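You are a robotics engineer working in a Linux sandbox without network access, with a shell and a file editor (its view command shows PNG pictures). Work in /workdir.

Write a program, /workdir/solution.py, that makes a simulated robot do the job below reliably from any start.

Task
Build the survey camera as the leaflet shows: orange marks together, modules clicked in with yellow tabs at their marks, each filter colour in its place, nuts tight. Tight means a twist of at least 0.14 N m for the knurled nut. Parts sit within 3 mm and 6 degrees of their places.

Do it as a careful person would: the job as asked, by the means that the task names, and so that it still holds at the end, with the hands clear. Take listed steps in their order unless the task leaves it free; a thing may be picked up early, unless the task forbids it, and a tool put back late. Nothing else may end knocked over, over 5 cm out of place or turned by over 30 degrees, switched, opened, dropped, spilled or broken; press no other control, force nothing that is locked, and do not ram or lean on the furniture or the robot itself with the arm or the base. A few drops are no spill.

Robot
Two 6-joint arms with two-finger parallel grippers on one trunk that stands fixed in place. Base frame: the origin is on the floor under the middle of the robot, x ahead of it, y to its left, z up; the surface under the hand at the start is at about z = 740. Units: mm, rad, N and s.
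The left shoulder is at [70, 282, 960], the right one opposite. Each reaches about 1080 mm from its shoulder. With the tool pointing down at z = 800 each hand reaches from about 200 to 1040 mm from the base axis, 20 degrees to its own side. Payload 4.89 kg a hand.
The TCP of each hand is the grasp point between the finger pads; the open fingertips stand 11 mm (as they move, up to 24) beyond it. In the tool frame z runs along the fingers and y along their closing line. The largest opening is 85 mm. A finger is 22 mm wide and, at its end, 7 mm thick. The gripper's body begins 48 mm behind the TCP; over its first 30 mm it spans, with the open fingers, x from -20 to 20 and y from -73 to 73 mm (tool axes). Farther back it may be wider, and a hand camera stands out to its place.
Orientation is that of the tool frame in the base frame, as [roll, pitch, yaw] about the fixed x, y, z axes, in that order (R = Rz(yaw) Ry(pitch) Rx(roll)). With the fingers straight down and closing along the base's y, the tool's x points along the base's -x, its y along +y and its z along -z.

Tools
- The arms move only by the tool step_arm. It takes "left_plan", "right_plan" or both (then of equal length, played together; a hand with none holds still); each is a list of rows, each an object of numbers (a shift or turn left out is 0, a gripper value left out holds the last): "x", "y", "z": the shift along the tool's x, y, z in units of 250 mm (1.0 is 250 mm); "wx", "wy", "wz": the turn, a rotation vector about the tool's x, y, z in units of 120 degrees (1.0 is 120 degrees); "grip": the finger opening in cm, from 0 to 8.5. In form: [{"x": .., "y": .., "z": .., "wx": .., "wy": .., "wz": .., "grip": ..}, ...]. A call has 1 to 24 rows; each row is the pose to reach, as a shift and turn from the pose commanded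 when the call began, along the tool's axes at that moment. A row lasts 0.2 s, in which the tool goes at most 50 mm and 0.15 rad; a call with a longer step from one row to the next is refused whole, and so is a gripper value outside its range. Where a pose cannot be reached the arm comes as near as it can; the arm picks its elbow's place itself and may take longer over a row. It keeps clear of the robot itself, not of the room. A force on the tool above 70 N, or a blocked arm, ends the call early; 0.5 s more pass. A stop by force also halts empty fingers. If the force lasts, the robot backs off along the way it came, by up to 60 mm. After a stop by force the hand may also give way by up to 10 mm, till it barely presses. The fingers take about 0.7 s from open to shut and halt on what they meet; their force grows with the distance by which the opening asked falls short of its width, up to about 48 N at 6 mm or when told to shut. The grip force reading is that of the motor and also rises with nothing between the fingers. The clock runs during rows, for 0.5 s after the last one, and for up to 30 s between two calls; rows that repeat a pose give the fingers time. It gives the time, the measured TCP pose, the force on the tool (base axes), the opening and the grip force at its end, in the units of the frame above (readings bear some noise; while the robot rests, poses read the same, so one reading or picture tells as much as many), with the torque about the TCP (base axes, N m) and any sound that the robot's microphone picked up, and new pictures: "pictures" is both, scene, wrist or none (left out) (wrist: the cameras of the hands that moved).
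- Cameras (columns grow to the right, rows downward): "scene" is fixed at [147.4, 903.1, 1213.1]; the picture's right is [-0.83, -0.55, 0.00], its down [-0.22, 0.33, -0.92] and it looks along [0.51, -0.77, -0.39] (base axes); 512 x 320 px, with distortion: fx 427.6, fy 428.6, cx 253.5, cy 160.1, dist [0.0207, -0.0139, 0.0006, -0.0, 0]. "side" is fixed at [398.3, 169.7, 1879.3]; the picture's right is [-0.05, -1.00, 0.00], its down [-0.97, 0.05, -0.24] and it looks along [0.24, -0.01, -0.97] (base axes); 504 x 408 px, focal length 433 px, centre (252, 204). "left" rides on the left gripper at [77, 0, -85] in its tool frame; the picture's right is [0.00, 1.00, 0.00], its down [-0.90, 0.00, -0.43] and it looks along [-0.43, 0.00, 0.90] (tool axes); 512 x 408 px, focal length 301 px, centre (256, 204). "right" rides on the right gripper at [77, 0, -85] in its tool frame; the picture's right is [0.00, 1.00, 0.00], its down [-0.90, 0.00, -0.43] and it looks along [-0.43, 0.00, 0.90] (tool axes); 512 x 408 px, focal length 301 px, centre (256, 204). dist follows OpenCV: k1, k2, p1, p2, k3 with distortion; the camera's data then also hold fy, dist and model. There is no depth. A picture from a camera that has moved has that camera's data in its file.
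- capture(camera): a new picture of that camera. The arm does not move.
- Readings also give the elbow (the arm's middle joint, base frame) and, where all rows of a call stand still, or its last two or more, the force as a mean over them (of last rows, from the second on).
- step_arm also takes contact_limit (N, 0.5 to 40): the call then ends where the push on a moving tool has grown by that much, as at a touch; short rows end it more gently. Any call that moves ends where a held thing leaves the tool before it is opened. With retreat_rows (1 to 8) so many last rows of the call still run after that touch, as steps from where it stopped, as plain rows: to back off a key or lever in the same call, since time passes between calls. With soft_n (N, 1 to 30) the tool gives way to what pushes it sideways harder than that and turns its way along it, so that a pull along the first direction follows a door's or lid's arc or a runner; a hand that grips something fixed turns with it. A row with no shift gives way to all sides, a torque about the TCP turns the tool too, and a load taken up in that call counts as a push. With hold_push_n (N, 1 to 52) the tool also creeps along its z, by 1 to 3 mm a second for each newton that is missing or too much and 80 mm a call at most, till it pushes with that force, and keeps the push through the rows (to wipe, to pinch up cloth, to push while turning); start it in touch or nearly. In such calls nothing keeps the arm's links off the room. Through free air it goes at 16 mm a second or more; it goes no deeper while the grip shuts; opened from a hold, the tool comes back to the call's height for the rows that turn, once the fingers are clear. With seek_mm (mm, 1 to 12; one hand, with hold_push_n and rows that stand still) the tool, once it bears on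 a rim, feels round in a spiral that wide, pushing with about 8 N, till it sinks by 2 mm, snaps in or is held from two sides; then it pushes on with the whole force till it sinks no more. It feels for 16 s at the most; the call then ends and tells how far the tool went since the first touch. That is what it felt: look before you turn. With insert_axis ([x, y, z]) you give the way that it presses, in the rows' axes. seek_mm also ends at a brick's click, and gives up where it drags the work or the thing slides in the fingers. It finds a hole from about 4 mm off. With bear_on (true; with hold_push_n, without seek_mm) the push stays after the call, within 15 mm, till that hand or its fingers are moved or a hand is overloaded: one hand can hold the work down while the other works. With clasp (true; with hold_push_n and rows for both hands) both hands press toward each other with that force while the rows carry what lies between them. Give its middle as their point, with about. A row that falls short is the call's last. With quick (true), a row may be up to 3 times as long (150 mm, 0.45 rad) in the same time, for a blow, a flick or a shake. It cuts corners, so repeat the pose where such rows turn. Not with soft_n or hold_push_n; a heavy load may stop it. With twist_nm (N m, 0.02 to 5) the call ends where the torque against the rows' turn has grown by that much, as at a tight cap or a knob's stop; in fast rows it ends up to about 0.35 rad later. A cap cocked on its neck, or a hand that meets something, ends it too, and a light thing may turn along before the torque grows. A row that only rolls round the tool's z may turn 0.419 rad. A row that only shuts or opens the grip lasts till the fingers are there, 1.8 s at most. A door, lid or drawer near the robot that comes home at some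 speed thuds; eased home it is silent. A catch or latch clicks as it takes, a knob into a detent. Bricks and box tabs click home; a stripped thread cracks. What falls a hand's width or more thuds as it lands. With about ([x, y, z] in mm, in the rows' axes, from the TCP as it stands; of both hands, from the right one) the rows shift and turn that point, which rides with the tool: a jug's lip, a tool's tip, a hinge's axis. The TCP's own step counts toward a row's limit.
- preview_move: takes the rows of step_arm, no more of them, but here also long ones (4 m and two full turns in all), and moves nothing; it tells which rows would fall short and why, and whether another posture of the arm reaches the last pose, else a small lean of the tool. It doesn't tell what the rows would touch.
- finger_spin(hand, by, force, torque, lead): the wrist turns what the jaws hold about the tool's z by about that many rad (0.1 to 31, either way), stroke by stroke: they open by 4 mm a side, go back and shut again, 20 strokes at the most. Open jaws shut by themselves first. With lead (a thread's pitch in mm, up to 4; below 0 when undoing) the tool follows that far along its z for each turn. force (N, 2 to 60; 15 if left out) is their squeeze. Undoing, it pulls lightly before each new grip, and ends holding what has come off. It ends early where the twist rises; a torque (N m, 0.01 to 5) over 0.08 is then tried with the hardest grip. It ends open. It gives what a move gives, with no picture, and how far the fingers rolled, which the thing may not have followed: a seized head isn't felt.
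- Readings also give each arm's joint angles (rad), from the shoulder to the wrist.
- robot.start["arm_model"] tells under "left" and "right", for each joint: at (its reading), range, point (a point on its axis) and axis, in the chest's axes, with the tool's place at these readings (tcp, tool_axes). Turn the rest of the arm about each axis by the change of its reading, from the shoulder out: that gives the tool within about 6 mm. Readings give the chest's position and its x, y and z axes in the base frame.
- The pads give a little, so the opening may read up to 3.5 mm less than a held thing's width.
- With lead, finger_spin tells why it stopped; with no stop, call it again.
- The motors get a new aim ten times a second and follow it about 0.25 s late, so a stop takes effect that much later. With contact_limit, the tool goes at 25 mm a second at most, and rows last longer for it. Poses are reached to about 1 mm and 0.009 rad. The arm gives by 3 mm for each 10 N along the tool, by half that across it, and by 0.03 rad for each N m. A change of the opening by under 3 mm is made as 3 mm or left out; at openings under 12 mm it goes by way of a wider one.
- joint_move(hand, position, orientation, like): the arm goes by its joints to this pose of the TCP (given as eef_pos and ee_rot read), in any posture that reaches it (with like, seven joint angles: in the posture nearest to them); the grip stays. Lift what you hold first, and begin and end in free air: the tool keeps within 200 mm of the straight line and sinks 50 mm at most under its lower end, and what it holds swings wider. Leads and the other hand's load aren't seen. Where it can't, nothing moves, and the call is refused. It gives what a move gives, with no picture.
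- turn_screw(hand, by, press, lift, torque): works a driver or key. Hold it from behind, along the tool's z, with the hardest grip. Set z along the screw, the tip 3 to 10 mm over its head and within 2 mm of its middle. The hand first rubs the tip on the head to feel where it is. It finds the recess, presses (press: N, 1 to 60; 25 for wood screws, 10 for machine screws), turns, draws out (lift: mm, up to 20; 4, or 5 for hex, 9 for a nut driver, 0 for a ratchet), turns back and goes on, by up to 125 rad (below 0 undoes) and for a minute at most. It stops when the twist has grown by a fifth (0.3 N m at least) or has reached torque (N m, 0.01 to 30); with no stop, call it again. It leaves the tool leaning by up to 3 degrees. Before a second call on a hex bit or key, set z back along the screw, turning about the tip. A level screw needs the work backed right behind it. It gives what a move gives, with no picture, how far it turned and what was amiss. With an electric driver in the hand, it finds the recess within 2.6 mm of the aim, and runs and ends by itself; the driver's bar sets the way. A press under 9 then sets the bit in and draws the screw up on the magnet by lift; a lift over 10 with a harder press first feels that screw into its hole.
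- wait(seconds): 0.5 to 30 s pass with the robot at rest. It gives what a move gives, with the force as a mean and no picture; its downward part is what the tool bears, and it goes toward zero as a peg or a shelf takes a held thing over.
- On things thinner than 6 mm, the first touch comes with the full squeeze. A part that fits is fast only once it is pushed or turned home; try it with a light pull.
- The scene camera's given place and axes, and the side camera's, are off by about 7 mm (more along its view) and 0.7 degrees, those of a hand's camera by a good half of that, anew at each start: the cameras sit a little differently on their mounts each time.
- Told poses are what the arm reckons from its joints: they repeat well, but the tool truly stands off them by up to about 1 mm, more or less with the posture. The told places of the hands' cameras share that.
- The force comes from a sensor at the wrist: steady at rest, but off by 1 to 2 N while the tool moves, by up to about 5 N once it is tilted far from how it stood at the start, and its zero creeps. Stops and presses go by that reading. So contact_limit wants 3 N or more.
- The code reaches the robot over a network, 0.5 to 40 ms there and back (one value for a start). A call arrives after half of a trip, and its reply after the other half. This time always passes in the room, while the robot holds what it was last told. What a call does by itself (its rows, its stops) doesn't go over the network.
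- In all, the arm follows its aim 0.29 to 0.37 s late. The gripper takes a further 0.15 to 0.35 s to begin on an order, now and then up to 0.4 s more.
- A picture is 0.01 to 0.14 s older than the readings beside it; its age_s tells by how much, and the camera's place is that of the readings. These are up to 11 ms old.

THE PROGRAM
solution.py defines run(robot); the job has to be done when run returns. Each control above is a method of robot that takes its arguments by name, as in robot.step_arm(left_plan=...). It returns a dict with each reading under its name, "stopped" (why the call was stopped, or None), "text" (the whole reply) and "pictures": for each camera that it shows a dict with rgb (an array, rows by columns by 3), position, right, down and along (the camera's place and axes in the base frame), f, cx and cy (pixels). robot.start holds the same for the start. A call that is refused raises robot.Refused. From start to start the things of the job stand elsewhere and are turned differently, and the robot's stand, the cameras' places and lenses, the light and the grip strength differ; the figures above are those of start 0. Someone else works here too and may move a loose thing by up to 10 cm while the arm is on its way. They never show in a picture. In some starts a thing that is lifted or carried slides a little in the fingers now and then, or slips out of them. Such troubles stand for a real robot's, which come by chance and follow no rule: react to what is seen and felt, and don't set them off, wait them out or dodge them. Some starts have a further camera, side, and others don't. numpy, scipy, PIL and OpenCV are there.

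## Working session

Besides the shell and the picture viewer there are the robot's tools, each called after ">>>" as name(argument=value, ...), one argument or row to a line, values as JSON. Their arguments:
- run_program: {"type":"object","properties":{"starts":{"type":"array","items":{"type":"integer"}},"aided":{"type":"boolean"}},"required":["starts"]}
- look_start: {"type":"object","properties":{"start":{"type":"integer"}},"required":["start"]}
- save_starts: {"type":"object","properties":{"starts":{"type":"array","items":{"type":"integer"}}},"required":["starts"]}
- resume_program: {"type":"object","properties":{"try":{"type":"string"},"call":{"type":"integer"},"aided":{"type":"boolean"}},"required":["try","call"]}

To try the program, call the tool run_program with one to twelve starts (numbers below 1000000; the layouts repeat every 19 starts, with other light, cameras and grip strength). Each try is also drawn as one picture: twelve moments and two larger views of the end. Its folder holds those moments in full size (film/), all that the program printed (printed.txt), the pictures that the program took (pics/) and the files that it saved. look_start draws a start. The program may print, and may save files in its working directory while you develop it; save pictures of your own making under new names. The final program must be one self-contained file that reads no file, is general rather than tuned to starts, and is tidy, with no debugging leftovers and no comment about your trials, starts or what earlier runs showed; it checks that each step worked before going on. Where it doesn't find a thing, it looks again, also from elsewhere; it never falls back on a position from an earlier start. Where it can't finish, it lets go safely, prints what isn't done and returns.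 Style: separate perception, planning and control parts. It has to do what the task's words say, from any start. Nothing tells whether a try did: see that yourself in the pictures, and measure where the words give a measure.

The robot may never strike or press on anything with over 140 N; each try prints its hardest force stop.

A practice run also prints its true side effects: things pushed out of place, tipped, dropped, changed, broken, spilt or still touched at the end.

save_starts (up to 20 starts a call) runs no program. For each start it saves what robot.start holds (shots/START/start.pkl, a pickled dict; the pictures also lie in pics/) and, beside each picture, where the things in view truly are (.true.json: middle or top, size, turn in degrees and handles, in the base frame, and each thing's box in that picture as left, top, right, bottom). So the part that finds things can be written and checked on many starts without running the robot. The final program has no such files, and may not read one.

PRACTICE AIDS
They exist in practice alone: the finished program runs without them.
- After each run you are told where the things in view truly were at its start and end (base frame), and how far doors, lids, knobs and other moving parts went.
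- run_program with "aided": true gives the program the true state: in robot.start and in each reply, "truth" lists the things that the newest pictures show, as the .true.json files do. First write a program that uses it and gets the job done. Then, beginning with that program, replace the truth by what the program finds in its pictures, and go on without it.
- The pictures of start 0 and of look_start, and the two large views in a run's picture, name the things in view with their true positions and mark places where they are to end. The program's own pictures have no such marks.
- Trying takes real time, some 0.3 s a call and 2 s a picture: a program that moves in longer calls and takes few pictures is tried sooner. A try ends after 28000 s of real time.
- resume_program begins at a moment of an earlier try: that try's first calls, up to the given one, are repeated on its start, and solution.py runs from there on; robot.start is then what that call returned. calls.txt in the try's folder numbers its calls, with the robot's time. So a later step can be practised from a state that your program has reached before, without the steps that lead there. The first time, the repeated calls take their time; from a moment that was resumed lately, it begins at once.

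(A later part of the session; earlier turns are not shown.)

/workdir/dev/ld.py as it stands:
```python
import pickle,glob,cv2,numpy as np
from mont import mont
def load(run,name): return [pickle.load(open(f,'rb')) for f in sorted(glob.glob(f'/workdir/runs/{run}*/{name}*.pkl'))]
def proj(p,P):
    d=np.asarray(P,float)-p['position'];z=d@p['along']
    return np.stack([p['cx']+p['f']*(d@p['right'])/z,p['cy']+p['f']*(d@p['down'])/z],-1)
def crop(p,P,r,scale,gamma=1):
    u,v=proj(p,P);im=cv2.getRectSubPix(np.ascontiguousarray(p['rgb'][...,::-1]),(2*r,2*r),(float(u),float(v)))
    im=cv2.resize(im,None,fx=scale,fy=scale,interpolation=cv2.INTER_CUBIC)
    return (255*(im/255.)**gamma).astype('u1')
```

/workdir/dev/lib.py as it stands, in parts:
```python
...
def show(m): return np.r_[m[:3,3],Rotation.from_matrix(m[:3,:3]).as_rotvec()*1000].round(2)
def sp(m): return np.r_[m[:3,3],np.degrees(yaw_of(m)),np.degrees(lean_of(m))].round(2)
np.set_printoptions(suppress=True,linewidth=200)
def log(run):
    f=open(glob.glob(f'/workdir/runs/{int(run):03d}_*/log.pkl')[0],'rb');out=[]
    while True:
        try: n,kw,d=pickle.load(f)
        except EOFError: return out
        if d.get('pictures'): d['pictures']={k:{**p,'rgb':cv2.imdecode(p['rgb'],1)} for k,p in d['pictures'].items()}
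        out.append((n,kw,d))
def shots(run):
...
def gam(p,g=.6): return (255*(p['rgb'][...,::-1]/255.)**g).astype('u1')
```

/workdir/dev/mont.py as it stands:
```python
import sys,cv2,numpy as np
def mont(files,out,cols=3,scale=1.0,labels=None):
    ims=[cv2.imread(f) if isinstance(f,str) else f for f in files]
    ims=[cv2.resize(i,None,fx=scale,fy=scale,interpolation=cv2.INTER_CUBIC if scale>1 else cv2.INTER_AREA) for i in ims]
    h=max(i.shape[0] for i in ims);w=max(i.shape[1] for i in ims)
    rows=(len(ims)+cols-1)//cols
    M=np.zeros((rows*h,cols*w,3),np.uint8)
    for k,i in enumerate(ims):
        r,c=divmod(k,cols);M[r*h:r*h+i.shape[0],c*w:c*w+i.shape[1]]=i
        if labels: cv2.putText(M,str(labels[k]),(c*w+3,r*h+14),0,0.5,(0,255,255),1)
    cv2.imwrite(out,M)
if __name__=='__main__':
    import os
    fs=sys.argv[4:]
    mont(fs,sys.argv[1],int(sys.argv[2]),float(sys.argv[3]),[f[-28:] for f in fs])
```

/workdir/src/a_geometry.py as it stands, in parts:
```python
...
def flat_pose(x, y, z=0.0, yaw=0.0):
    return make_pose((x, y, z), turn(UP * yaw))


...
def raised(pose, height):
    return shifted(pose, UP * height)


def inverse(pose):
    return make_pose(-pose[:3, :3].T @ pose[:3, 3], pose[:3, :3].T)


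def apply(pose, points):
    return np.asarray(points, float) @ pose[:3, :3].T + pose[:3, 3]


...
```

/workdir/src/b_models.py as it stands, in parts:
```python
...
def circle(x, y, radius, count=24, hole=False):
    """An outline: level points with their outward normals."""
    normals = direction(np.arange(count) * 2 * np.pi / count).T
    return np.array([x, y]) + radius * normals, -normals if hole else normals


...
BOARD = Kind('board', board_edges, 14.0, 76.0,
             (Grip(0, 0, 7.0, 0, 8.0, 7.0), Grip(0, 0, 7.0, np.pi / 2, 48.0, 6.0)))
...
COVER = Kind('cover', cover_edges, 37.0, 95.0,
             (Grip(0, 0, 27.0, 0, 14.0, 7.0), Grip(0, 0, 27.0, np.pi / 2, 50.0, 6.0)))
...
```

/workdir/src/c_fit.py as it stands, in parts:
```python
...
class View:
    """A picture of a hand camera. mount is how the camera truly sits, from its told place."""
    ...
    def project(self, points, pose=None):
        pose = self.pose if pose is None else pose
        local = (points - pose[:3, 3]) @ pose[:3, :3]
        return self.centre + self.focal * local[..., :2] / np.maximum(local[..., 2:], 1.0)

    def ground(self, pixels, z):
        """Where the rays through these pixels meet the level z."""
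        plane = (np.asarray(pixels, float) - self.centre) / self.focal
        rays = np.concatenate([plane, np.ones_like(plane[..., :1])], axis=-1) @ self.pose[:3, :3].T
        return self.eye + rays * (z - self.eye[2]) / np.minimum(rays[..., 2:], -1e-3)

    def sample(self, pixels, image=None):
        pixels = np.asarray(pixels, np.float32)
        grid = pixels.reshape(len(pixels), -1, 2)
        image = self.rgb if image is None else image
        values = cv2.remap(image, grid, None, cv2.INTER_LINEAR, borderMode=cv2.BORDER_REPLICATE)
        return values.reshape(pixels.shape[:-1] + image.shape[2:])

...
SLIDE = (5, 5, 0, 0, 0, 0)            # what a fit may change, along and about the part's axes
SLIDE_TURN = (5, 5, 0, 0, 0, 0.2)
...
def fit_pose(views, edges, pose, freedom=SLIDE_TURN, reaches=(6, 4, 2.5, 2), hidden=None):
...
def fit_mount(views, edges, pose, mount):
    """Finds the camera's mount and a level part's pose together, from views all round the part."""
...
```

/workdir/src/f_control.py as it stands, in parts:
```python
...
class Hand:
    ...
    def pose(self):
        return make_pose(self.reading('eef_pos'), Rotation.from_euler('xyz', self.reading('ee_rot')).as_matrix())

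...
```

>>> run_program(
  starts=[20,21,22,23,24,25],
  aided=true,
)

```text
start 20: the program ran to its end; ended at 86 s after 71 calls; force stops 0; side effects: none; picture: runs/011_start20/film.png
truly, at the start (base frame, mm): camera chassis middle [715.0, -116.0, 763.0], turned 80.0 degrees; sensor board middle [763.0, 135.0, 755.0], turned -94.0 degrees; filter cup middle [512.0, -334.0, 752.0], turned -11.0 degrees; filter cup middle [818.0, -123.0, 752.0], turned -74.0 degrees; filter cup middle [639.0, -460.0, 760.0], turned 43.0 degrees; filter cup middle [641.0, -580.0, 752.0], turned -121.0 degrees; filter cup middle [794.0, -537.0, 752.0], turned -158.0 degrees; filter cup middle [623.0, -355.0, 760.0], turned -10.0 degrees; camera cover middle [756.0, -375.0, 766.0], turned -88.0 degrees; sensor module middle [621.0, 306.0, 750.0], turned 76.0 degrees; sensor module middle [653.0, 135.0, 758.0], turned -105.0 degrees; sensor module middle [746.0, 39.0, 758.0], turned -104.0 degrees; sensor module middle [578.0, 185.0, 758.0], turned 23.0 degrees; sensor module middle [607.0, 136.0, 758.0], turned -113.0 degrees; sensor module middle [589.0, 34.0, 758.0], turned -179.0 degrees; knurled nut middle [599.0, -42.0, 746.0], turned -35.0 degrees
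truly, at the end (base frame, mm): camera chassis middle [715.0, -116.0, 763.0], turned 80.0 degrees; sensor board middle [763.0, 135.0, 755.0], turned -94.0 degrees; filter cup middle [512.0, -334.0, 752.0], turned -11.0 degrees; filter cup middle [818.0, -123.0, 752.0], turned -74.0 degrees; filter cup middle [639.0, -460.0, 760.0], turned 43.0 degrees; filter cup middle [641.0, -580.0, 752.0], turned -121.0 degrees; filter cup middle [794.0, -537.0, 752.0], turned -158.0 degrees; filter cup middle [623.0, -355.0, 760.0], turned -10.0 degrees; camera cover middle [756.0, -375.0, 766.0], turned -88.0 degrees; sensor module middle [621.0, 306.0, 750.0], turned 76.0 degrees; sensor module middle [653.0, 135.0, 758.0], turned -105.0 degrees; sensor module middle [746.0, 39.0, 758.0], turned -104.0 degrees; sensor module middle [578.0, 185.0, 758.0], turned 23.0 degrees; sensor module middle [607.0, 136.0, 758.0], turned -113.0 degrees; sensor module middle [589.0, 34.0, 758.0], turned -179.0 degrees; knurled nut middle [599.0, -42.0, 746.0], turned -35.0 degrees
{'camera chassis': 1, 'sensor board': 1, 'filter cup': 6, 'camera cover': 1, 'sensor module': 6, 'knurled nut': 1}

start 21: the program ran to its end; ended at 83 s after 71 calls; force stops 0; side effects: none; picture: runs/011_start21/film.png
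truly, at the start (base frame, mm): camera chassis middle [917.0, -21.0, 763.0], turned 88.0 degrees; sensor board middle [916.0, 228.0, 755.0], turned -93.0 degrees; filter cup middle [730.0, -16.0, 752.0], turned -59.0 degrees; filter cup middle [815.0, -332.0, 760.0], turned -68.0 degrees; filter cup middle [776.0, -431.0, 752.0], turned -34.0 degrees; filter cup middle [814.0, -260.0, 760.0], turned 71.0 degrees; filter cup middle [822.0, -15.0, 752.0], turned -97.0 degrees; filter cup middle [665.0, -254.0, 752.0], turned 50.0 degrees; camera cover middle [906.0, -275.0, 766.0], turned -88.0 degrees; sensor module middle [830.0, 316.0, 758.0], turned -25.0 degrees; sensor module middle [838.0, 232.0, 758.0], turned 19.0 degrees; sensor module middle [870.0, 131.0, 758.0], turned -14.0 degrees; sensor module middle [662.0, 266.0, 750.0], turned 69.0 degrees; sensor module middle [672.0, 179.0, 750.0], turned 81.0 degrees; sensor module middle [782.0, 152.0, 758.0], turned 31.0 degrees; knurled nut middle [645.0, 94.0, 746.0], turned -117.0 degrees
truly, at the end (base frame, mm): camera chassis middle [917.0, -21.0, 763.0], turned 88.0 degrees; sensor board middle [916.0, 228.0, 755.0], turned -93.0 degrees; filter cup middle [730.0, -16.0, 752.0], turned -59.0 degrees; filter cup middle [815.0, -332.0, 760.0], turned -68.0 degrees; filter cup middle [776.0, -431.0, 752.0], turned -34.0 degrees; filter cup middle [814.0, -260.0, 760.0], turned 71.0 degrees; filter cup middle [822.0, -15.0, 752.0], turned -97.0 degrees; filter cup middle [665.0, -254.0, 752.0], turned 50.0 degrees; camera cover middle [906.0, -275.0, 766.0], turned -88.0 degrees; sensor module middle [830.0, 316.0, 758.0], turned -25.0 degrees; sensor module middle [838.0, 232.0, 758.0], turned 19.0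 degrees; sensor module middle [870.0, 131.0, 758.0], turned -14.0 degrees; sensor module middle [662.0, 266.0, 750.0], turned 69.0 degrees; sensor module middle [672.0, 179.0, 750.0], turned 81.0 degrees; sensor module middle [782.0, 152.0, 758.0], turned 31.0 degrees; knurled nut middle [645.0, 94.0, 746.0], turned -117.0 degrees
{'camera chassis': 1, 'sensor board': 1, 'filter cup': 6, 'camera cover': 1, 'sensor module': 6, 'knurled nut': 1}

start 22: the program ran to its end; ended at 84 s after 71 calls; force stops 0; side effects: none; picture: runs/011_start22/film.png
truly, at the start (base frame, mm): camera chassis middle [818.0, 17.0, 763.0], turned -90.0 degrees; sensor board middle [841.0, 326.0, 755.0], turned -165.0 degrees; filter cup middle [609.0, -376.0, 752.0], turned -122.0 degrees; filter cup middle [787.0, -395.0, 752.0], turned 138.0 degrees; filter cup middle [731.0, -241.0, 760.0], turned 74.0 degrees; filter cup middle [921.0, -8.0, 752.0], turned 130.0 degrees; filter cup middle [599.0, -110.0, 752.0], turned -139.0 degrees; filter cup middle [620.0, -34.0, 752.0], turned 31.0 degrees; camera cover middle [856.0, -225.0, 766.0], turned -88.0 degrees; sensor module middle [736.0, 332.0, 758.0], turned -117.0 degrees; sensor module middle [743.0, 236.0, 758.0], turned 170.0 degrees; sensor module middle [733.0, 104.0, 750.0], turned -95.0 degrees; sensor module middle [667.0, 357.0, 758.0], turned 8.0 degrees; sensor module middle [660.0, 316.0, 758.0], turned -91.0 degrees; sensor module middle [617.0, 183.0, 750.0], turned -44.0 degrees; knurled nut middle [716.0, -6.0, 746.0], turned -81.0 degrees
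truly, at the end (base frame, mm): camera chassis middle [818.0, 17.0, 763.0], turned -90.0 degrees; sensor board middle [841.0, 326.0, 755.0], turned -165.0 degrees; filter cup middle [609.0, -376.0, 752.0], turned -122.0 degrees; filter cup middle [787.0, -395.0, 752.0], turned 138.0 degrees; filter cup middle [731.0, -241.0, 760.0], turned 74.0 degrees; filter cup middle [921.0, -8.0, 752.0], turned 130.0 degrees; filter cup middle [599.0, -110.0, 752.0], turned -139.0 degrees; filter cup middle [620.0, -34.0, 752.0], turned 31.0 degrees; camera cover middle [856.0, -225.0, 766.0], turned -88.0 degrees; sensor module middle [736.0, 332.0, 758.0], turned -117.0 degrees; sensor module middle [743.0, 236.0, 758.0], turned 170.0 degrees; sensor module middle [733.0, 104.0, 750.0], turned -95.0 degrees; sensor module middle [667.0, 357.0, 758.0], turned 8.0 degrees; sensor module middle [660.0, 316.0, 758.0], turned -91.0 degrees; sensor module middle [617.0, 183.0, 750.0], turned -44.0 degrees; knurled nut middle [716.0, -6.0, 746.0], turned -81.0 degrees
{'camera chassis': 1, 'sensor board': 1, 'filter cup': 6, 'camera cover': 1, 'sensor module': 6, 'knurled nut': 1}

start 23: the program ran to its end; ended at 87 s after 71 calls; force stops 0; side effects: none; picture: runs/011_start23/film.png
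truly, at the start (base frame, mm): camera chassis middle [932.0, 6.0, 763.0], turned 28.0 degrees; sensor board middle [929.0, 274.0, 755.0], turned -105.0 degrees; filter cup middle [760.0, -139.0, 760.0], turned -80.0 degrees; filter cup middle [665.0, -124.0, 752.0], turned 151.0 degrees; filter cup middle [660.0, -237.0, 752.0], turned -71.0 degrees; filter cup middle [662.0, -373.0, 752.0], turned -43.0 degrees; filter cup middle [841.0, -164.0, 760.0], turned -33.0 degrees; filter cup middle [703.0, -53.0, 752.0], turned 179.0 degrees; camera cover middle [933.0, -243.0, 766.0], turned -92.0 degrees; sensor module middle [857.0, 411.0, 758.0], turned -156.0 degrees; sensor module middle [847.0, 331.0, 758.0], turned -150.0 degrees; sensor module middle [816.0, 250.0, 758.0], turned -38.0 degrees; sensor module middle [665.0, 437.0, 750.0], turned 135.0 degrees; sensor module middle [697.0, 373.0, 750.0], turned -32.0 degrees; sensor module middle [728.0, 253.0, 758.0], turned 147.0 degrees; knurled nut middle [901.0, 131.0, 746.0], turned 105.0 degrees
truly, at the end (base frame, mm): camera chassis middle [932.0, 6.0, 763.0], turned 28.0 degrees; sensor board middle [929.0, 274.0, 755.0], turned -105.0 degrees; filter cup middle [760.0, -139.0, 760.0], turned -80.0 degrees; filter cup middle [665.0, -124.0, 752.0], turned 151.0 degrees; filter cup middle [660.0, -237.0, 752.0], turned -71.0 degrees; filter cup middle [662.0, -373.0, 752.0], turned -43.0 degrees; filter cup middle [841.0, -164.0, 760.0], turned -33.0 degrees; filter cup middle [703.0, -53.0, 752.0], turned 179.0 degrees; camera cover middle [933.0, -243.0, 766.0], turned -92.0 degrees; sensor module middle [857.0, 411.0, 758.0], turned -156.0 degrees; sensor module middle [847.0, 331.0, 758.0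], turned -150.0 degrees; sensor module middle [816.0, 250.0, 758.0], turned -38.0 degrees; sensor module middle [665.0, 437.0, 750.0], turned 135.0 degrees; sensor module middle [697.0, 373.0, 750.0], turned -32.0 degrees; sensor module middle [728.0, 253.0, 758.0], turned 147.0 degrees; knurled nut middle [901.0, 131.0, 746.0], turned 105.0 degrees
{'camera chassis': 1, 'sensor board': 1, 'filter cup': 6, 'camera cover': 1, 'sensor module': 6, 'knurled nut': 1}

start 24: the program ran to its end; ended at 88 s after 71 calls; force stops 0; side effects: none; picture: runs/011_start24/film.png
truly, at the start (base frame, mm): camera chassis middle [896.0, -81.0, 763.0], turned -168.0 degrees; sensor board middle [913.0, 135.0, 755.0], turned -94.0 degrees; filter cup middle [673.0, -288.0, 752.0], turned -134.0 degrees; filter cup middle [757.0, -265.0, 760.0], turned 111.0 degrees; filter cup middle [666.0, -215.0, 752.0], turned -44.0 degrees; filter cup middle [855.0, -591.0, 752.0], turned 54.0 degrees; filter cup middle [802.0, -533.0, 752.0], turned -83.0 degrees; filter cup middle [833.0, -392.0, 760.0], turned -128.0 degrees; camera cover middle [938.0, -353.0, 766.0], turned -86.0 degrees; sensor module middle [836.0, 222.0, 758.0], turned -69.0 degrees; sensor module middle [827.0, 162.0, 758.0], turned 16.0 degrees; sensor module middle [800.0, 40.0, 758.0], turned -51.0 degrees; sensor module middle [815.0, 331.0, 750.0], turned -173.0 degrees; sensor module middle [750.0, 195.0, 758.0], turned -21.0 degrees; sensor module middle [647.0, 36.0, 750.0], turned 104.0 degrees; knurled nut middle [721.0, -71.0, 746.0], turned -113.0 degrees
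truly, at the end (base frame, mm): camera chassis middle [896.0, -81.0, 763.0], turned -168.0 degrees; sensor board middle [913.0, 135.0, 755.0], turned -94.0 degrees; filter cup middle [673.0, -288.0, 752.0], turned -134.0 degrees; filter cup middle [757.0, -265.0, 760.0], turned 111.0 degrees; filter cup middle [666.0, -215.0, 752.0], turned -44.0 degrees; filter cup middle [855.0, -591.0, 752.0], turned 54.0 degrees; filter cup middle [802.0, -533.0, 752.0], turned -83.0 degrees; filter cup middle [833.0, -392.0, 760.0], turned -128.0 degrees; camera cover middle [938.0, -353.0, 766.0], turned -86.0 degrees; sensor module middle [836.0, 222.0, 758.0], turned -69.0 degrees; sensor module middle [827.0, 162.0, 758.0], turned 16.0 degrees; sensor module middle [800.0, 40.0, 758.0], turned -51.0 degrees; sensor module middle [815.0, 331.0, 750.0], turned -173.0 degrees; sensor module middle [750.0, 195.0, 758.0], turned -21.0 degrees; sensor module middle [647.0, 36.0, 750.0], turned 104.0 degrees; knurled nut middle [721.0, -71.0, 746.0], turned -113.0 degrees
{'camera chassis': 1, 'sensor board': 1, 'filter cup': 6, 'camera cover': 1, 'sensor module': 6, 'knurled nut': 1}

start 25: the program ran to its end; ended at 83 s after 71 calls; force stops 0; side effects: none; picture: runs/011_start25/film.png
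truly, at the start (base frame, mm): camera chassis middle [811.0, 8.0, 763.0], turned 175.0 degrees; sensor board middle [813.0, 246.0, 755.0], turned -180.0 degrees; filter cup middle [552.0, -274.0, 752.0], turned -45.0 degrees; filter cup middle [637.0, -302.0, 760.0], turned 79.0 degrees; filter cup middle [665.0, -130.0, 760.0], turned -146.0 degrees; filter cup middle [751.0, -447.0, 752.0], turned 132.0 degrees; filter cup middle [568.0, -30.0, 752.0], turned -50.0 degrees; filter cup middle [641.0, -52.0, 752.0], turned -62.0 degrees; camera cover middle [806.0, -225.0, 766.0], turned -88.0 degrees; sensor module middle [708.0, 386.0, 758.0], turned -38.0 degrees; sensor module middle [699.0, 299.0, 758.0], turned -106.0 degrees; sensor module middle [705.0, 199.0, 758.0], turned -119.0 degrees; sensor module middle [618.0, 385.0, 758.0], turned -114.0 degrees; sensor module middle [604.0, 265.0, 758.0], turned -97.0 degrees; sensor module middle [739.0, 127.0, 750.0], turned 114.0 degrees; knurled nut middle [633.0, 140.0, 746.0], turned -85.0 degrees
truly, at the end (base frame, mm): camera chassis middle [811.0, 8.0, 763.0], turned 175.0 degrees; sensor board middle [813.0, 246.0, 755.0], turned -180.0 degrees; filter cup middle [552.0, -274.0, 752.0], turned -45.0 degrees; filter cup middle [637.0, -302.0, 760.0], turned 79.0 degrees; filter cup middle [665.0, -130.0, 760.0], turned -146.0 degrees; filter cup middle [751.0, -447.0, 752.0], turned 132.0 degrees; filter cup middle [568.0, -30.0, 752.0], turned -50.0 degrees; filter cup middle [641.0, -52.0, 752.0], turned -62.0 degrees; camera cover middle [806.0, -225.0, 766.0], turned -88.0 degrees; sensor module middle [708.0, 386.0, 758.0], turned -38.0 degrees; sensor module middle [699.0, 299.0, 758.0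], turned -106.0 degrees; sensor module middle [705.0, 199.0, 758.0], turned -119.0 degrees; sensor module middle [618.0, 385.0, 758.0], turned -114.0 degrees; sensor module middle [604.0, 265.0, 758.0], turned -97.0 degrees; sensor module middle [739.0, 127.0, 750.0], turned 114.0 degrees; knurled nut middle [633.0, 140.0, 746.0], turned -85.0 degrees
{'camera chassis': 1, 'sensor board': 1, 'filter cup': 6, 'camera cover': 1, 'sensor module': 6, 'knurled nut': 1}
```

```bash
cd /workdir; ls -l --time-style=full-iso runs/01[1-9]*/{solution.py,log.pkl} | awk '{print $5,$7,$9}'
```

```text
10127602 06:20:31.455468655 runs/011_start20/log.pkl
29510 06:19:31.394901415 runs/011_start20/solution.py
10297873 06:20:43.321626868 runs/011_start21/log.pkl
29510 06:19:44.175114493 runs/011_start21/solution.py
12229255 06:20:50.041305827 runs/011_start22/log.pkl
29510 06:19:45.035532202 runs/011_start22/solution.py
10006606 06:20:33.216105950 runs/011_start23/log.pkl
29510 06:19:31.812928360 runs/011_start23/solution.py
11230124 06:20:36.973305350 runs/011_start24/log.pkl
29510 06:19:32.051427026 runs/011_start24/solution.py
10331417 06:20:31.177305138 runs/011_start25/log.pkl
29510 06:19:31.931338083 runs/011_start25/solution.py
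```

```bash
cd /workdir; python3 - <<'E'
s=open('dev/lib.py').read()
s=s.replace("""    f=open(glob.glob(f'/workdir/runs/{int(run):03d}_*/log.pkl')[0],'rb');out=[]""","""    f=open(folder(run)+'/log.pkl','rb');out=[]""")
s=s.replace("def log(run):","""def folder(run):
    a,_,b=str(run).partition('_');return glob.glob(f'/workdir/runs/{int(a):03d}_start{b or "*"}')[0]
def log(run):""")
open('dev/lib.py','w').write(s)
E
python3 - <<'E'
import sys;sys.path.insert(0,'/workdir/dev')
from lib import *
ims=[]
for s in range(20,26):
    S=shots(f'11_{s}');ks=list(S)
    ims+=[S[k][1]['rgb'][...,::-1] for k in (ks[1],ks[2],ks[4],ks[7])]
mont(ims,'/workdir/v/a.png',4,.72)
E
```

```text
(no output)
```

View /workdir/v/a.png

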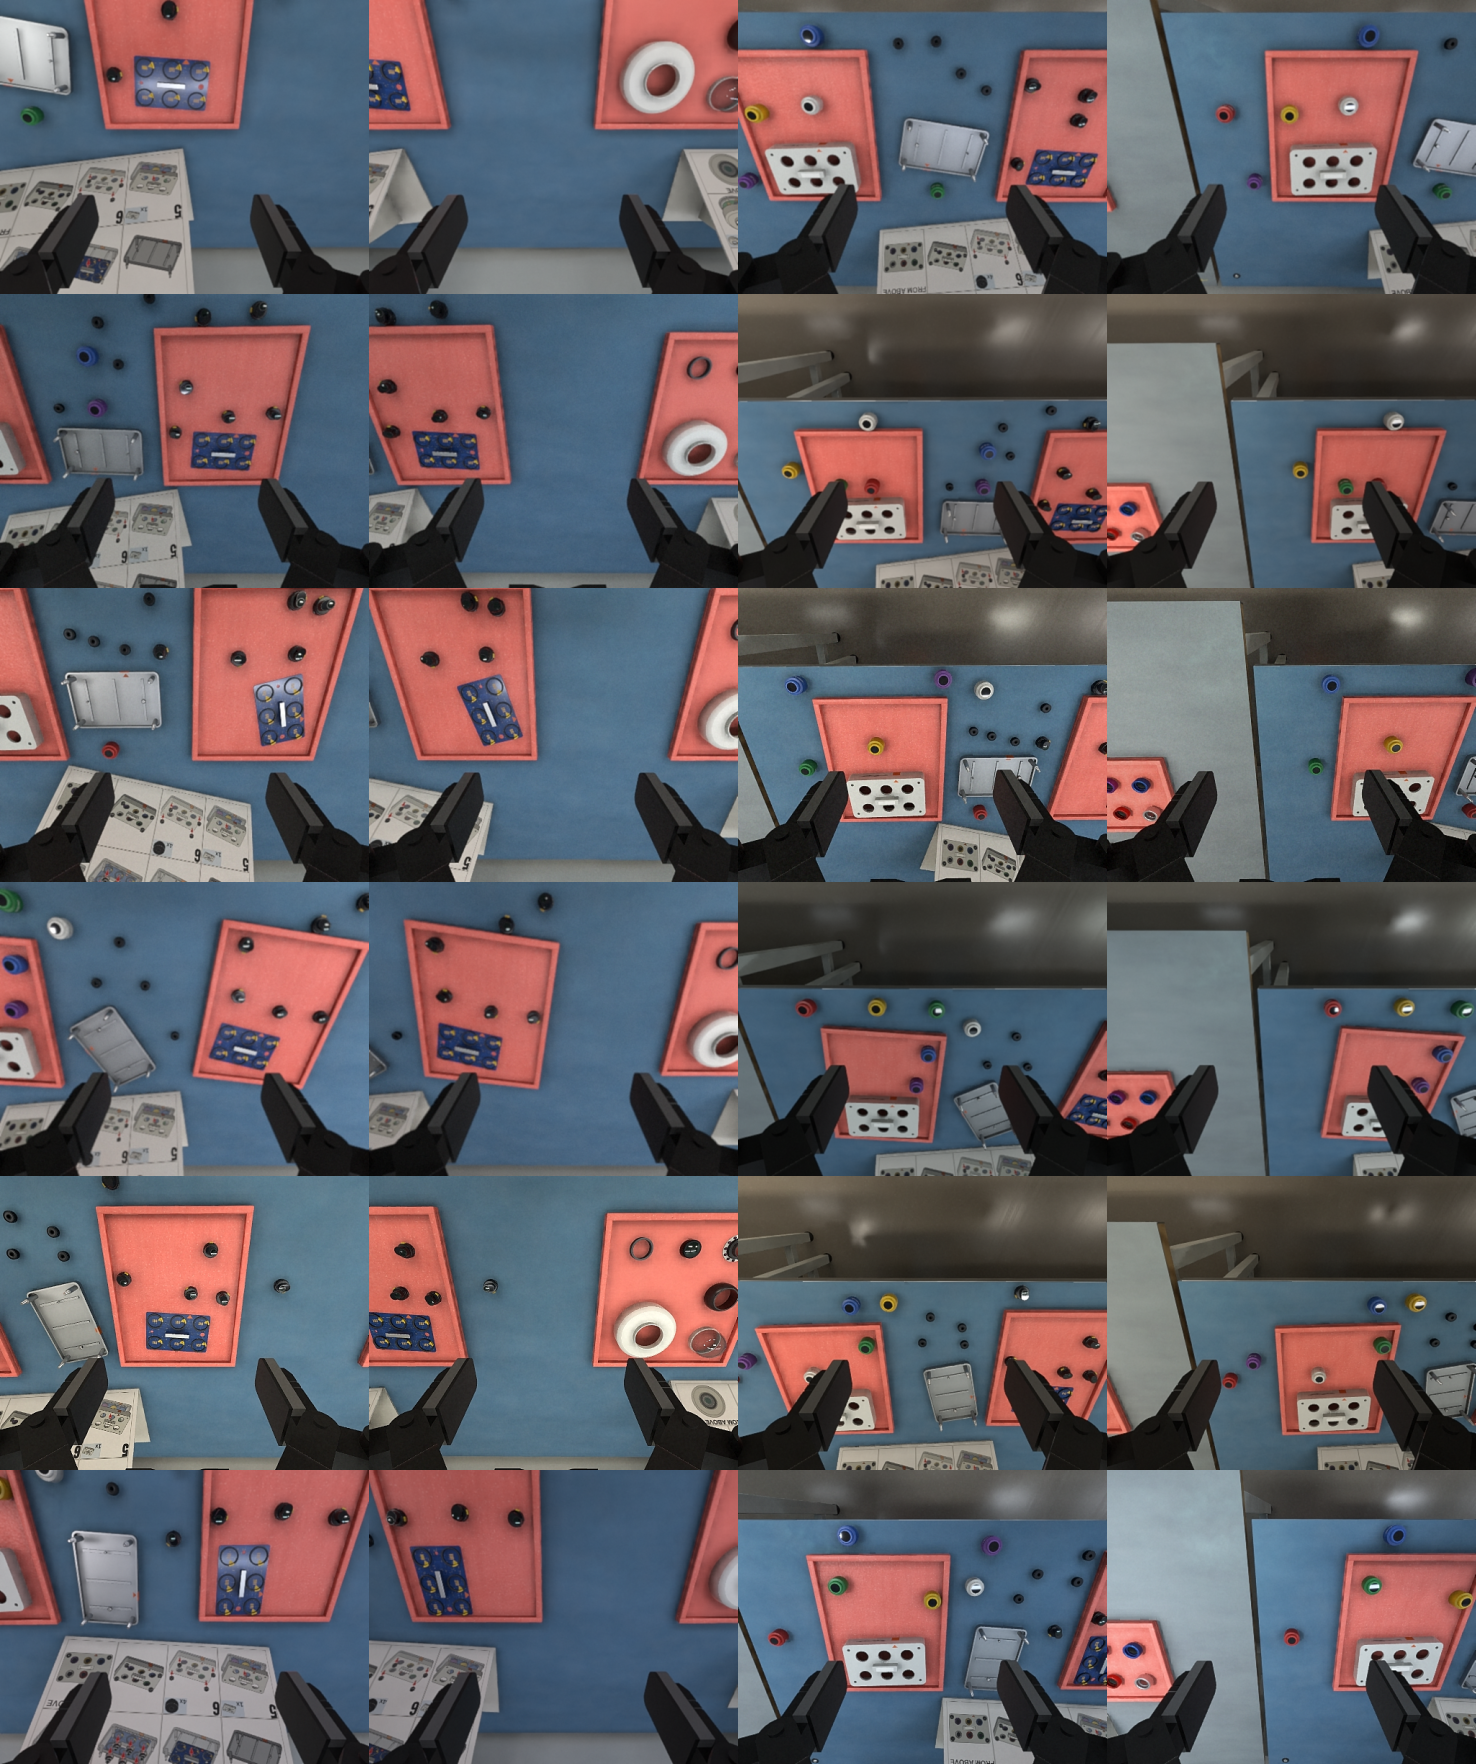

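```bash
cd /workdir; python3 - <<'E'
import sys;sys.path.insert(0,'/workdir/dev')
from lib import *
ims=[]
for s in range(20,26):
    S=shots(f'11_{s}');tags=pickle.load(open(folder(f'11_{s}')+'/tags.pkl','rb'))
    row=[gam(S[k][1],.8)[160:260,206:306] for k,t in tags if t in('sensor module','filter cup','knurled nut')]
    ims+=row+[row[0]*0]*(13-len(row))
mont(ims,'/workdir/v/a.png',13,1.25)
E
```

```text
(no output)
```

View /workdir/v/a.png

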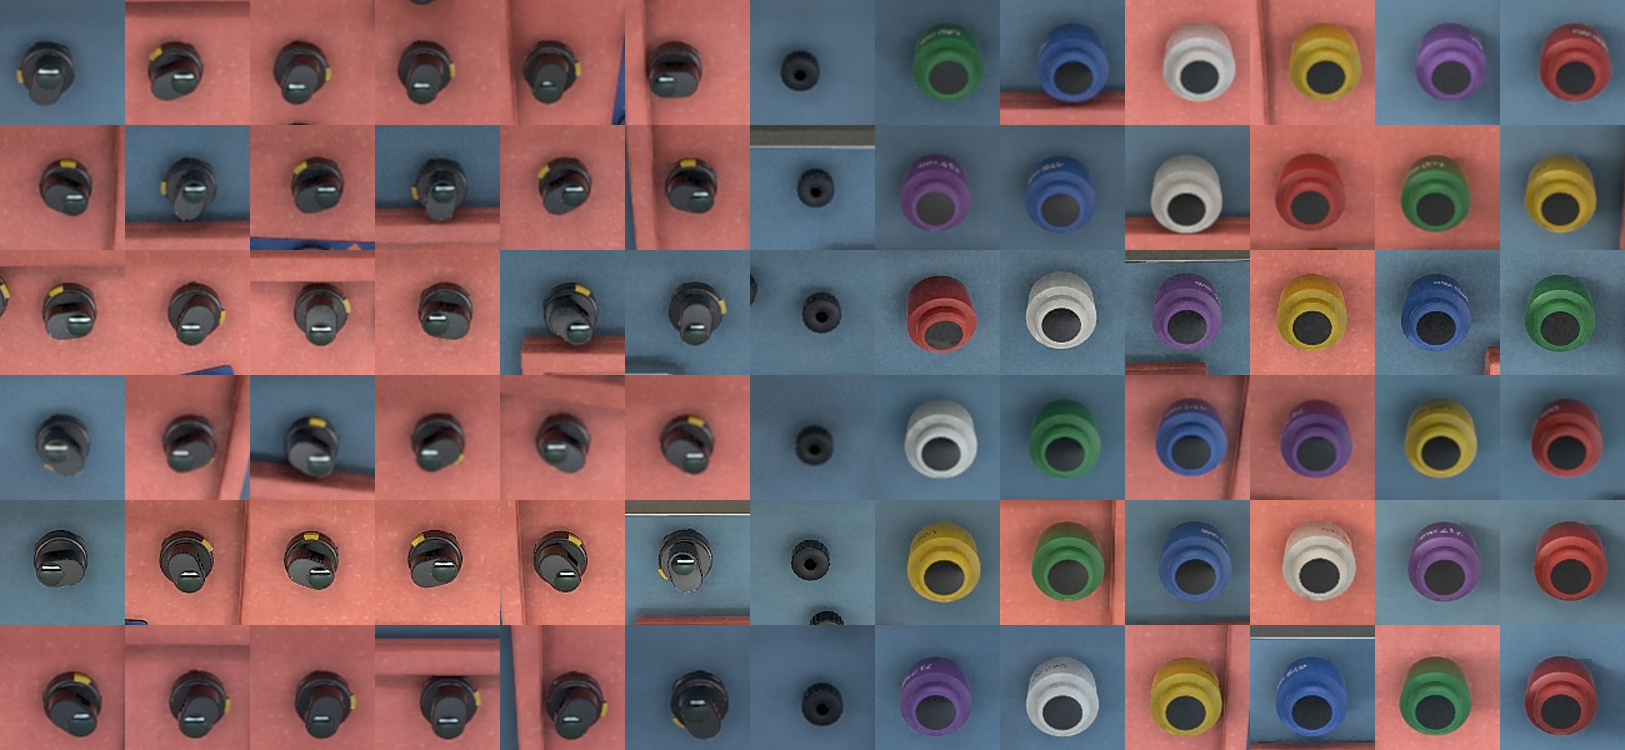

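```bash
cd /workdir; cat > dev/cal.py <<'E'
from lib import *
import json
def data(run):
    S=shots(run);tags=pickle.load(open(folder(run)+'/tags.pkl','rb'));L=log(run);T={}
    for n,kw,d in L:
        for t in d.get('truth') or []:
            l=T.setdefault(t['name'],[]);c=np.array(t['centre']);c[2]=t['foot_top_z'][0]
            if all(np.linalg.norm(c-o[:3,3])>8 for o in l): l.append(flat_pose(*c,np.radians(t['yaw'])))
    return S,tags,T
if __name__=='__main__':
    M={}
    for s in range(20,26):
        S,tags,T=data(f'11_{s}');M[s]={}
        for h,k,n in(('left',BOARD,'sensor board'),('right',COVER,'camera cover')):
            V=[View(S[i][1],85,np.eye(4)) for i,t in tags if t=='cal' and S[i][0]==h]
            p=fit_pose(V[:1],k.edges,T[n][0],SLIDE_TURN,(14,9,6,4,2)).pose
            m,f=fit_mount(V,k.edges,p,np.eye(4));M[s][h]=m
            c=[View(S[i][1],85,m) for i,t in tags if t=='chassis' and S[i][0]==h]
            g=fit_pose(c,chassis_edges,raised(T['camera chassis'][0],f.pose[2,3]-748))
            print(s,h,round(V[0].focal),show(m),sp(inverse(T[n][0])@f.pose),round(f.score,2),'chassis',sp(inverse(T['camera chassis'][0])@g.pose),round(g.score,2))
    pickle.dump(M,open('/workdir/dev/mounts.pkl','wb'))
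E
python3 dev/cal.py; python3 - <<'E'
import sys;sys.path.insert(0,'/workdir/dev')
from cal import *
S,tags,T=data('11_24');M=pickle.load(open('/workdir/dev/mounts.pkl','rb'))[24]
V=[View(S[i][1],85,M['left']) for i,t in tags if t=='cal' and S[i][0]=='left']
mont([gam({'rgb':v.rgb},.9) for v in V[:3]],'/workdir/v/a.png',3,1)
E
```

```text
20 left 301 [ 5.6  -4.94 -1.15 -1.91  3.5   4.59] [ 0.11  0.35  0.48 -0.25  0.  ] 0.73 chassis [ 0.65 -0.8   0.48 -0.02  0.  ] 0.94
20 right 301 [-4.21 -0.3  -2.76 -4.59 -5.28 -4.63] [-0.22 -0.64 -0.05  0.09  0.  ] 0.96 chassis [ 0.03  0.43 -0.05  0.3   0.  ] 0.95
21 left 301 [ -0.93  -1.99  -8.09 -10.67   0.47  -3.47] [-0.42  0.    0.62 -0.02  0.  ] 0.74 chassis [ 0.31 -1.42  0.62  0.02  0.  ] 0.94
21 right 301 [ 1.84 -2.06 -4.89 -3.2  -2.09 -1.01] [-0.9  -0.15  0.73  0.15  0.  ] 0.96 chassis [ 0.47 -0.4   0.73  0.11  0.  ] 0.95
22 left 301 [ -0.97   0.76  -1.15   2.4  -10.74  -1.46] [-0.75 -0.7   0.87 -0.16  0.  ] 0.77 chassis [-0.88  0.61  0.87  0.48  0.  ] 0.95
22 right 301 [ 1.43  0.23 -5.07 -3.88  4.48  4.87] [-1.94  0.03  0.44  0.1   0.  ] 0.99 chassis [-1.74 -0.57  0.44  0.45  0.  ] 0.94
23 left 301 [-0.11 -3.55 -3.07 -3.   -3.1   3.79] [ 0.86  0.3   0.92 -0.78  0.  ] 0.65 chassis [-0.07 -0.91  0.92 -0.17  0.  ] 0.94
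23 right 301 [-0.82  0.84 -1.47  5.4  -0.92  2.29] [ 0.55  0.11 -0.08 -0.39  0.  ] 0.88 chassis [-0.22 -1.34 -0.08  0.1   0.  ] 0.96
24 left 301 [ 2.49  1.4  -3.85 -1.1  -4.5   1.33] [-0.46  0.37  0.77 -0.04  0.  ] 0.8 chassis [-0.35 -0.2   0.77  0.3   0.  ] 0.98
24 right 301 [-3.27  1.15 -0.04  1.12  2.5   3.09] [ 0.06 -1.36  0.37 -0.32  0.  ] 1.0 chassis [0.98 1.23 0.37 0.12 0.  ] 0.97
25 left 301 [-3.4  -5.61  7.79  0.26 -3.74  4.09] [-0.57 -1.09  1.86  0.35  0.  ] 0.71 chassis [-1.33 -1.28  1.86  0.35  0.  ] 0.97
25 right 301 [ 0.49 -2.33 -1.32  3.5   4.06 -2.13] [-0.36  0.02  0.58 -0.    0.  ] 0.98 chassis [-0.36 -0.32  0.58  0.35  0.  ] 0.98
```

View /workdir/v/a.png

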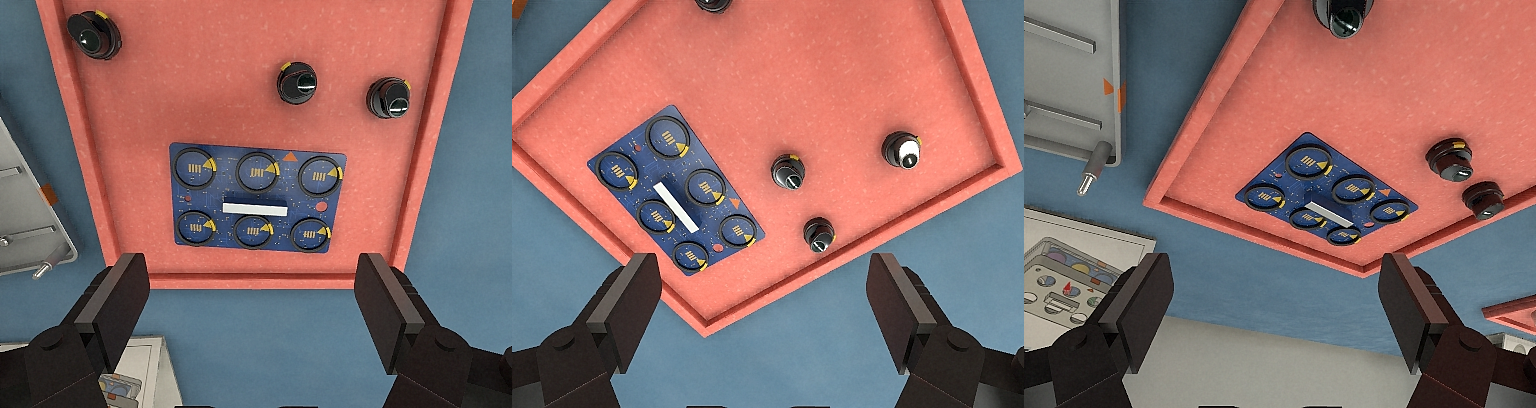

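```bash
cd /workdir; python3 - <<'E'
import sys;sys.path.insert(0,'/workdir/dev')
from cal import *
S,tags,T=data('11_24');MM=pickle.load(open('/workdir/dev/mounts.pkl','rb'));M=MM[24]
V=[View(S[i][1],85,M['left']) for i,t in tags if t=='cal' and S[i][0]=='left']
def tri(*uv):
    A=np.zeros((3,3));b=np.zeros(3)
    for k,p in uv:
        d=V[k].ground(np.array(p,float),740)-V[k].eye;d/=np.linalg.norm(d);P=np.eye(3)-np.outer(d,d);A+=P;b+=P@V[k].eye
    return np.linalg.solve(A,b).round(1)
print(tri((1,(193,336)),(2,(341,281))),tri((0,(104,288)),(1,(0,137)),(2,(120,203))))
# colours
for s in range(20,26):
    S,tags,T=data(f'11_{s}')
    for h in('left','right'):
        i=[i for i,t in tags if t=='survey' and S[i][0]==h][0];v=View(S[i][1],85,MM[s][h]);L=np.log(cv2.blur(v.rgb,(3,3))+4)
        c=np.stack([L[...,0]-L[...,1],L[...,2]-L[...,1],L.mean(2)],-1)[v.hidden==0]
        tb=c[(c[:,1]-c[:,0]>.25)];tr=c[c[:,0]>.35]
        p=apply(T['camera chassis'][0],[(25,0,4),(-25,0,4)]);cc=v.sample(v.project(p),L).mean(0)
        print(s,h,'table',np.percentile(tb,[10,50,90],axis=0).T.round(2).tolist(),'tray',np.percentile(tr,[5,50,95],axis=0).T.round(2).tolist(),'ch',np.r_[cc[0]-cc[1],cc[2]-cc[1],cc.mean()].round(2))
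    out=[]
    for i,t in tags:
        if t=='filter cup':
            v=View(S[i][1],85,MM[s]['right']);c=min(T[t],key=lambda p:np.linalg.norm(v.project(p[:3,3])-v.centre));f=fit_pose([v],cup_edges,c,SLIDE)
            L=np.log(np.median(v.sample(v.project(apply(f.pose,np.c_[circle(0,0,10.5)[0],np.full(24,24)]))),0)+4);out.append((round(f.score,2),*np.r_[L[0]-L[1],L[2]-L[1],L.mean()].round(2).tolist()))
    print('   cups',sorted(out,key=lambda o:np.arctan2(o[2],o[1])))
E
```

```text
[983.1 251.8 765.8] [979.2  16.4 762.4]
20 left table [[-0.32, -0.3, -0.28], [0.19, 0.2, 0.22], [4.41, 4.55, 4.6]] tray [[0.52, 0.63, 0.73], [-0.08, -0.07, 0.01], [4.36, 4.81, 4.9]] ch [-0.02  0.01  4.88]
20 right table [[-0.33, -0.31, -0.27], [0.19, 0.21, 0.22], [4.33, 4.57, 4.66]] tray [[0.5, 0.61, 0.69], [-0.09, -0.06, 0.0], [4.29, 4.88, 5.02]] ch [-0.04  0.06  5.12]
   cups [(0.93, -0.699999988079071, -0.44999998807907104, 4.079999923706055), (0.99, 0.0, -0.009999999776482582, 5.099999904632568), (0.94, 0.20000000298023224, -1.149999976158142, 4.510000228881836), (0.9, 0.9100000262260437, -0.029999999329447746, 4.199999809265137), (0.99, 0.36000001430511475, 0.6100000143051147, 4.480000019073486), (0.93, -0.3799999952316284, 0.5299999713897705, 4.300000190734863)]
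21 left table [[-0.34, -0.32, -0.28], [0.2, 0.21, 0.23], [4.43, 4.65, 4.73]] tray [[0.52, 0.62, 0.7], [-0.09, -0.06, 0.01], [4.38, 4.91, 5.0]] ch [0.02 0.03 4.31]
21 right table [[-0.29, -0.27, -0.24], [0.15, 0.17, 0.19], [4.33, 4.56, 4.77]] tray [[0.52, 0.67, 0.75], [-0.13, -0.11, -0.02], [4.14, 4.8, 4.96]] ch [0.   0.01 4.83]
   cups [(0.86, -0.5600000023841858, -0.49000000953674316, 4.090000152587891), (0.96, 0.2199999988079071, -1.2100000381469727, 4.449999809265137), (0.97, 0.029999999329447746, -0.03999999910593033, 5.050000190734863), (0.87, 0.9700000286102295, -0.07000000029802322, 4.179999828338623), (0.97, 0.36000001430511475, 0.550000011920929, 4.329999923706055), (0.94, -0.3100000023841858, 0.5099999904632568, 4.260000228881836)]
22 left table [[-0.32, -0.3, -0.26], [0.17, 0.18, 0.2], [4.38, 4.6, 4.67]] tray [[0.5, 0.62, 0.71], [-0.12, -0.09, -0.02], [4.25, 4.87, 4.94]] ch [-0.02 -0.    4.91]
22 right table [[-0.32, -0.3, -0.27], [0.15, 0.17, 0.19], [4.43, 4.7, 4.82]] tray [[0.53, 0.62, 0.72], [-0.13, -0.11, -0.06], [4.18, 4.97, 5.05]] ch [ 0.01 -0.03  4.27]
   cups [(0.93, -0.7099999785423279, -0.5099999904632568, 4.150000095367432), (1.0, -0.009999999776482582, -0.03999999910593033, 5.070000171661377), (0.96, 0.20000000298023224, -1.2000000476837158, 4.46999979019165), (0.93, 0.8600000143051147, -0.05999999865889549, 4.349999904632568), (0.94, 0.3700000047683716, 0.5799999833106995, 4.46999979019165), (0.93, -0.38999998569488525, 0.550000011920929, 4.360000133514404)]
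23 left table [[-0.31, -0.29, -0.26], [0.19, 0.21, 0.22], [4.45, 4.66, 4.79]] tray [[0.48, 0.63, 0.71], [-0.09, -0.07, 0.07], [4.31, 4.91, 5.03]] ch [-0.01  0.03  4.8 ]
23 right table [[-0.37, -0.35, -0.32], [0.19, 0.21, 0.22], [4.28, 4.49, 4.56]] tray [[0.44, 0.61, 0.7], [-0.08, -0.07, 0.06], [3.77, 4.71, 4.8]] ch [-0.07  0.04  4.82]
   cups [(0.99, -0.03999999910593033, -0.0, 5.099999904632568), (0.9, -0.7300000190734863, -0.4300000071525574, 4.190000057220459), (0.97, 0.15000000596046448, -1.0499999523162842, 4.539999961853027), (0.96, 0.9399999976158142, -0.019999999552965164, 4.21999979019165), (0.9, 0.3400000035762787, 0.6100000143051147, 4.289999961853027), (0.86, -0.33000001311302185, 0.5600000023841858, 4.329999923706055)]
24 left table [[-0.3, -0.28, -0.25], [0.12, 0.13, 0.15], [4.6, 4.8, 4.89]] tray [[0.49, 0.63, 0.76], [-0.17, -0.14, -0.07], [4.36, 5.04, 5.12]] ch [ 0.11 -0.05  3.65]
24 right table [[-0.3, -0.27, -0.25], [0.12, 0.13, 0.14], [4.41, 4.62, 4.75]] tray [[0.52, 0.65, 0.74], [-0.17, -0.14, -0.07], [4.25, 4.89, 5.0]] ch [-0.02 -0.04  4.94]
   cups [(0.89, -0.5899999737739563, -0.5600000023841858, 4.170000076293945), (1.0, 0.20000000298023224, -1.190000057220459, 4.53000020980835), (0.97, 0.019999999552965164, -0.07999999821186066, 5.079999923706055), (0.99, 0.9800000190734863, -0.09000000357627869, 4.150000095367432), (0.93, 0.3799999952316284, 0.5299999713897705, 4.449999809265137), (0.93, -0.3499999940395355, 0.49000000953674316, 4.369999885559082)]
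25 left table [[-0.33, -0.31, -0.27], [0.22, 0.25, 0.27], [4.19, 4.44, 4.5]] tray [[0.51, 0.63, 0.72], [-0.06, -0.02, 0.05], [4.04, 4.71, 4.79]] ch [-0.02  0.06  4.72]
25 right table [[-0.37, -0.34, -0.31], [0.2, 0.24, 0.26], [4.34, 4.58, 4.82]] tray [[0.48, 0.59, 0.7], [-0.06, -0.04, 0.03], [4.01, 4.88, 5.01]] ch [-0.09  0.08  4.93]
   cups [(0.86, -0.6700000166893005, -0.4399999976158142, 4.230000019073486), (0.94, 0.1599999964237213, -1.090000033378601, 4.510000228881836), (0.96, 0.8799999952316284, -0.0, 4.099999904632568), (0.93, 0.27000001072883606, 0.6200000047683716, 4.389999866485596), (0.93, -0.46000000834465027, 0.6200000047683716, 4.420000076293945), (0.97, -0.05999999865889549, 0.029999999329447746, 5.099999904632568)]
```

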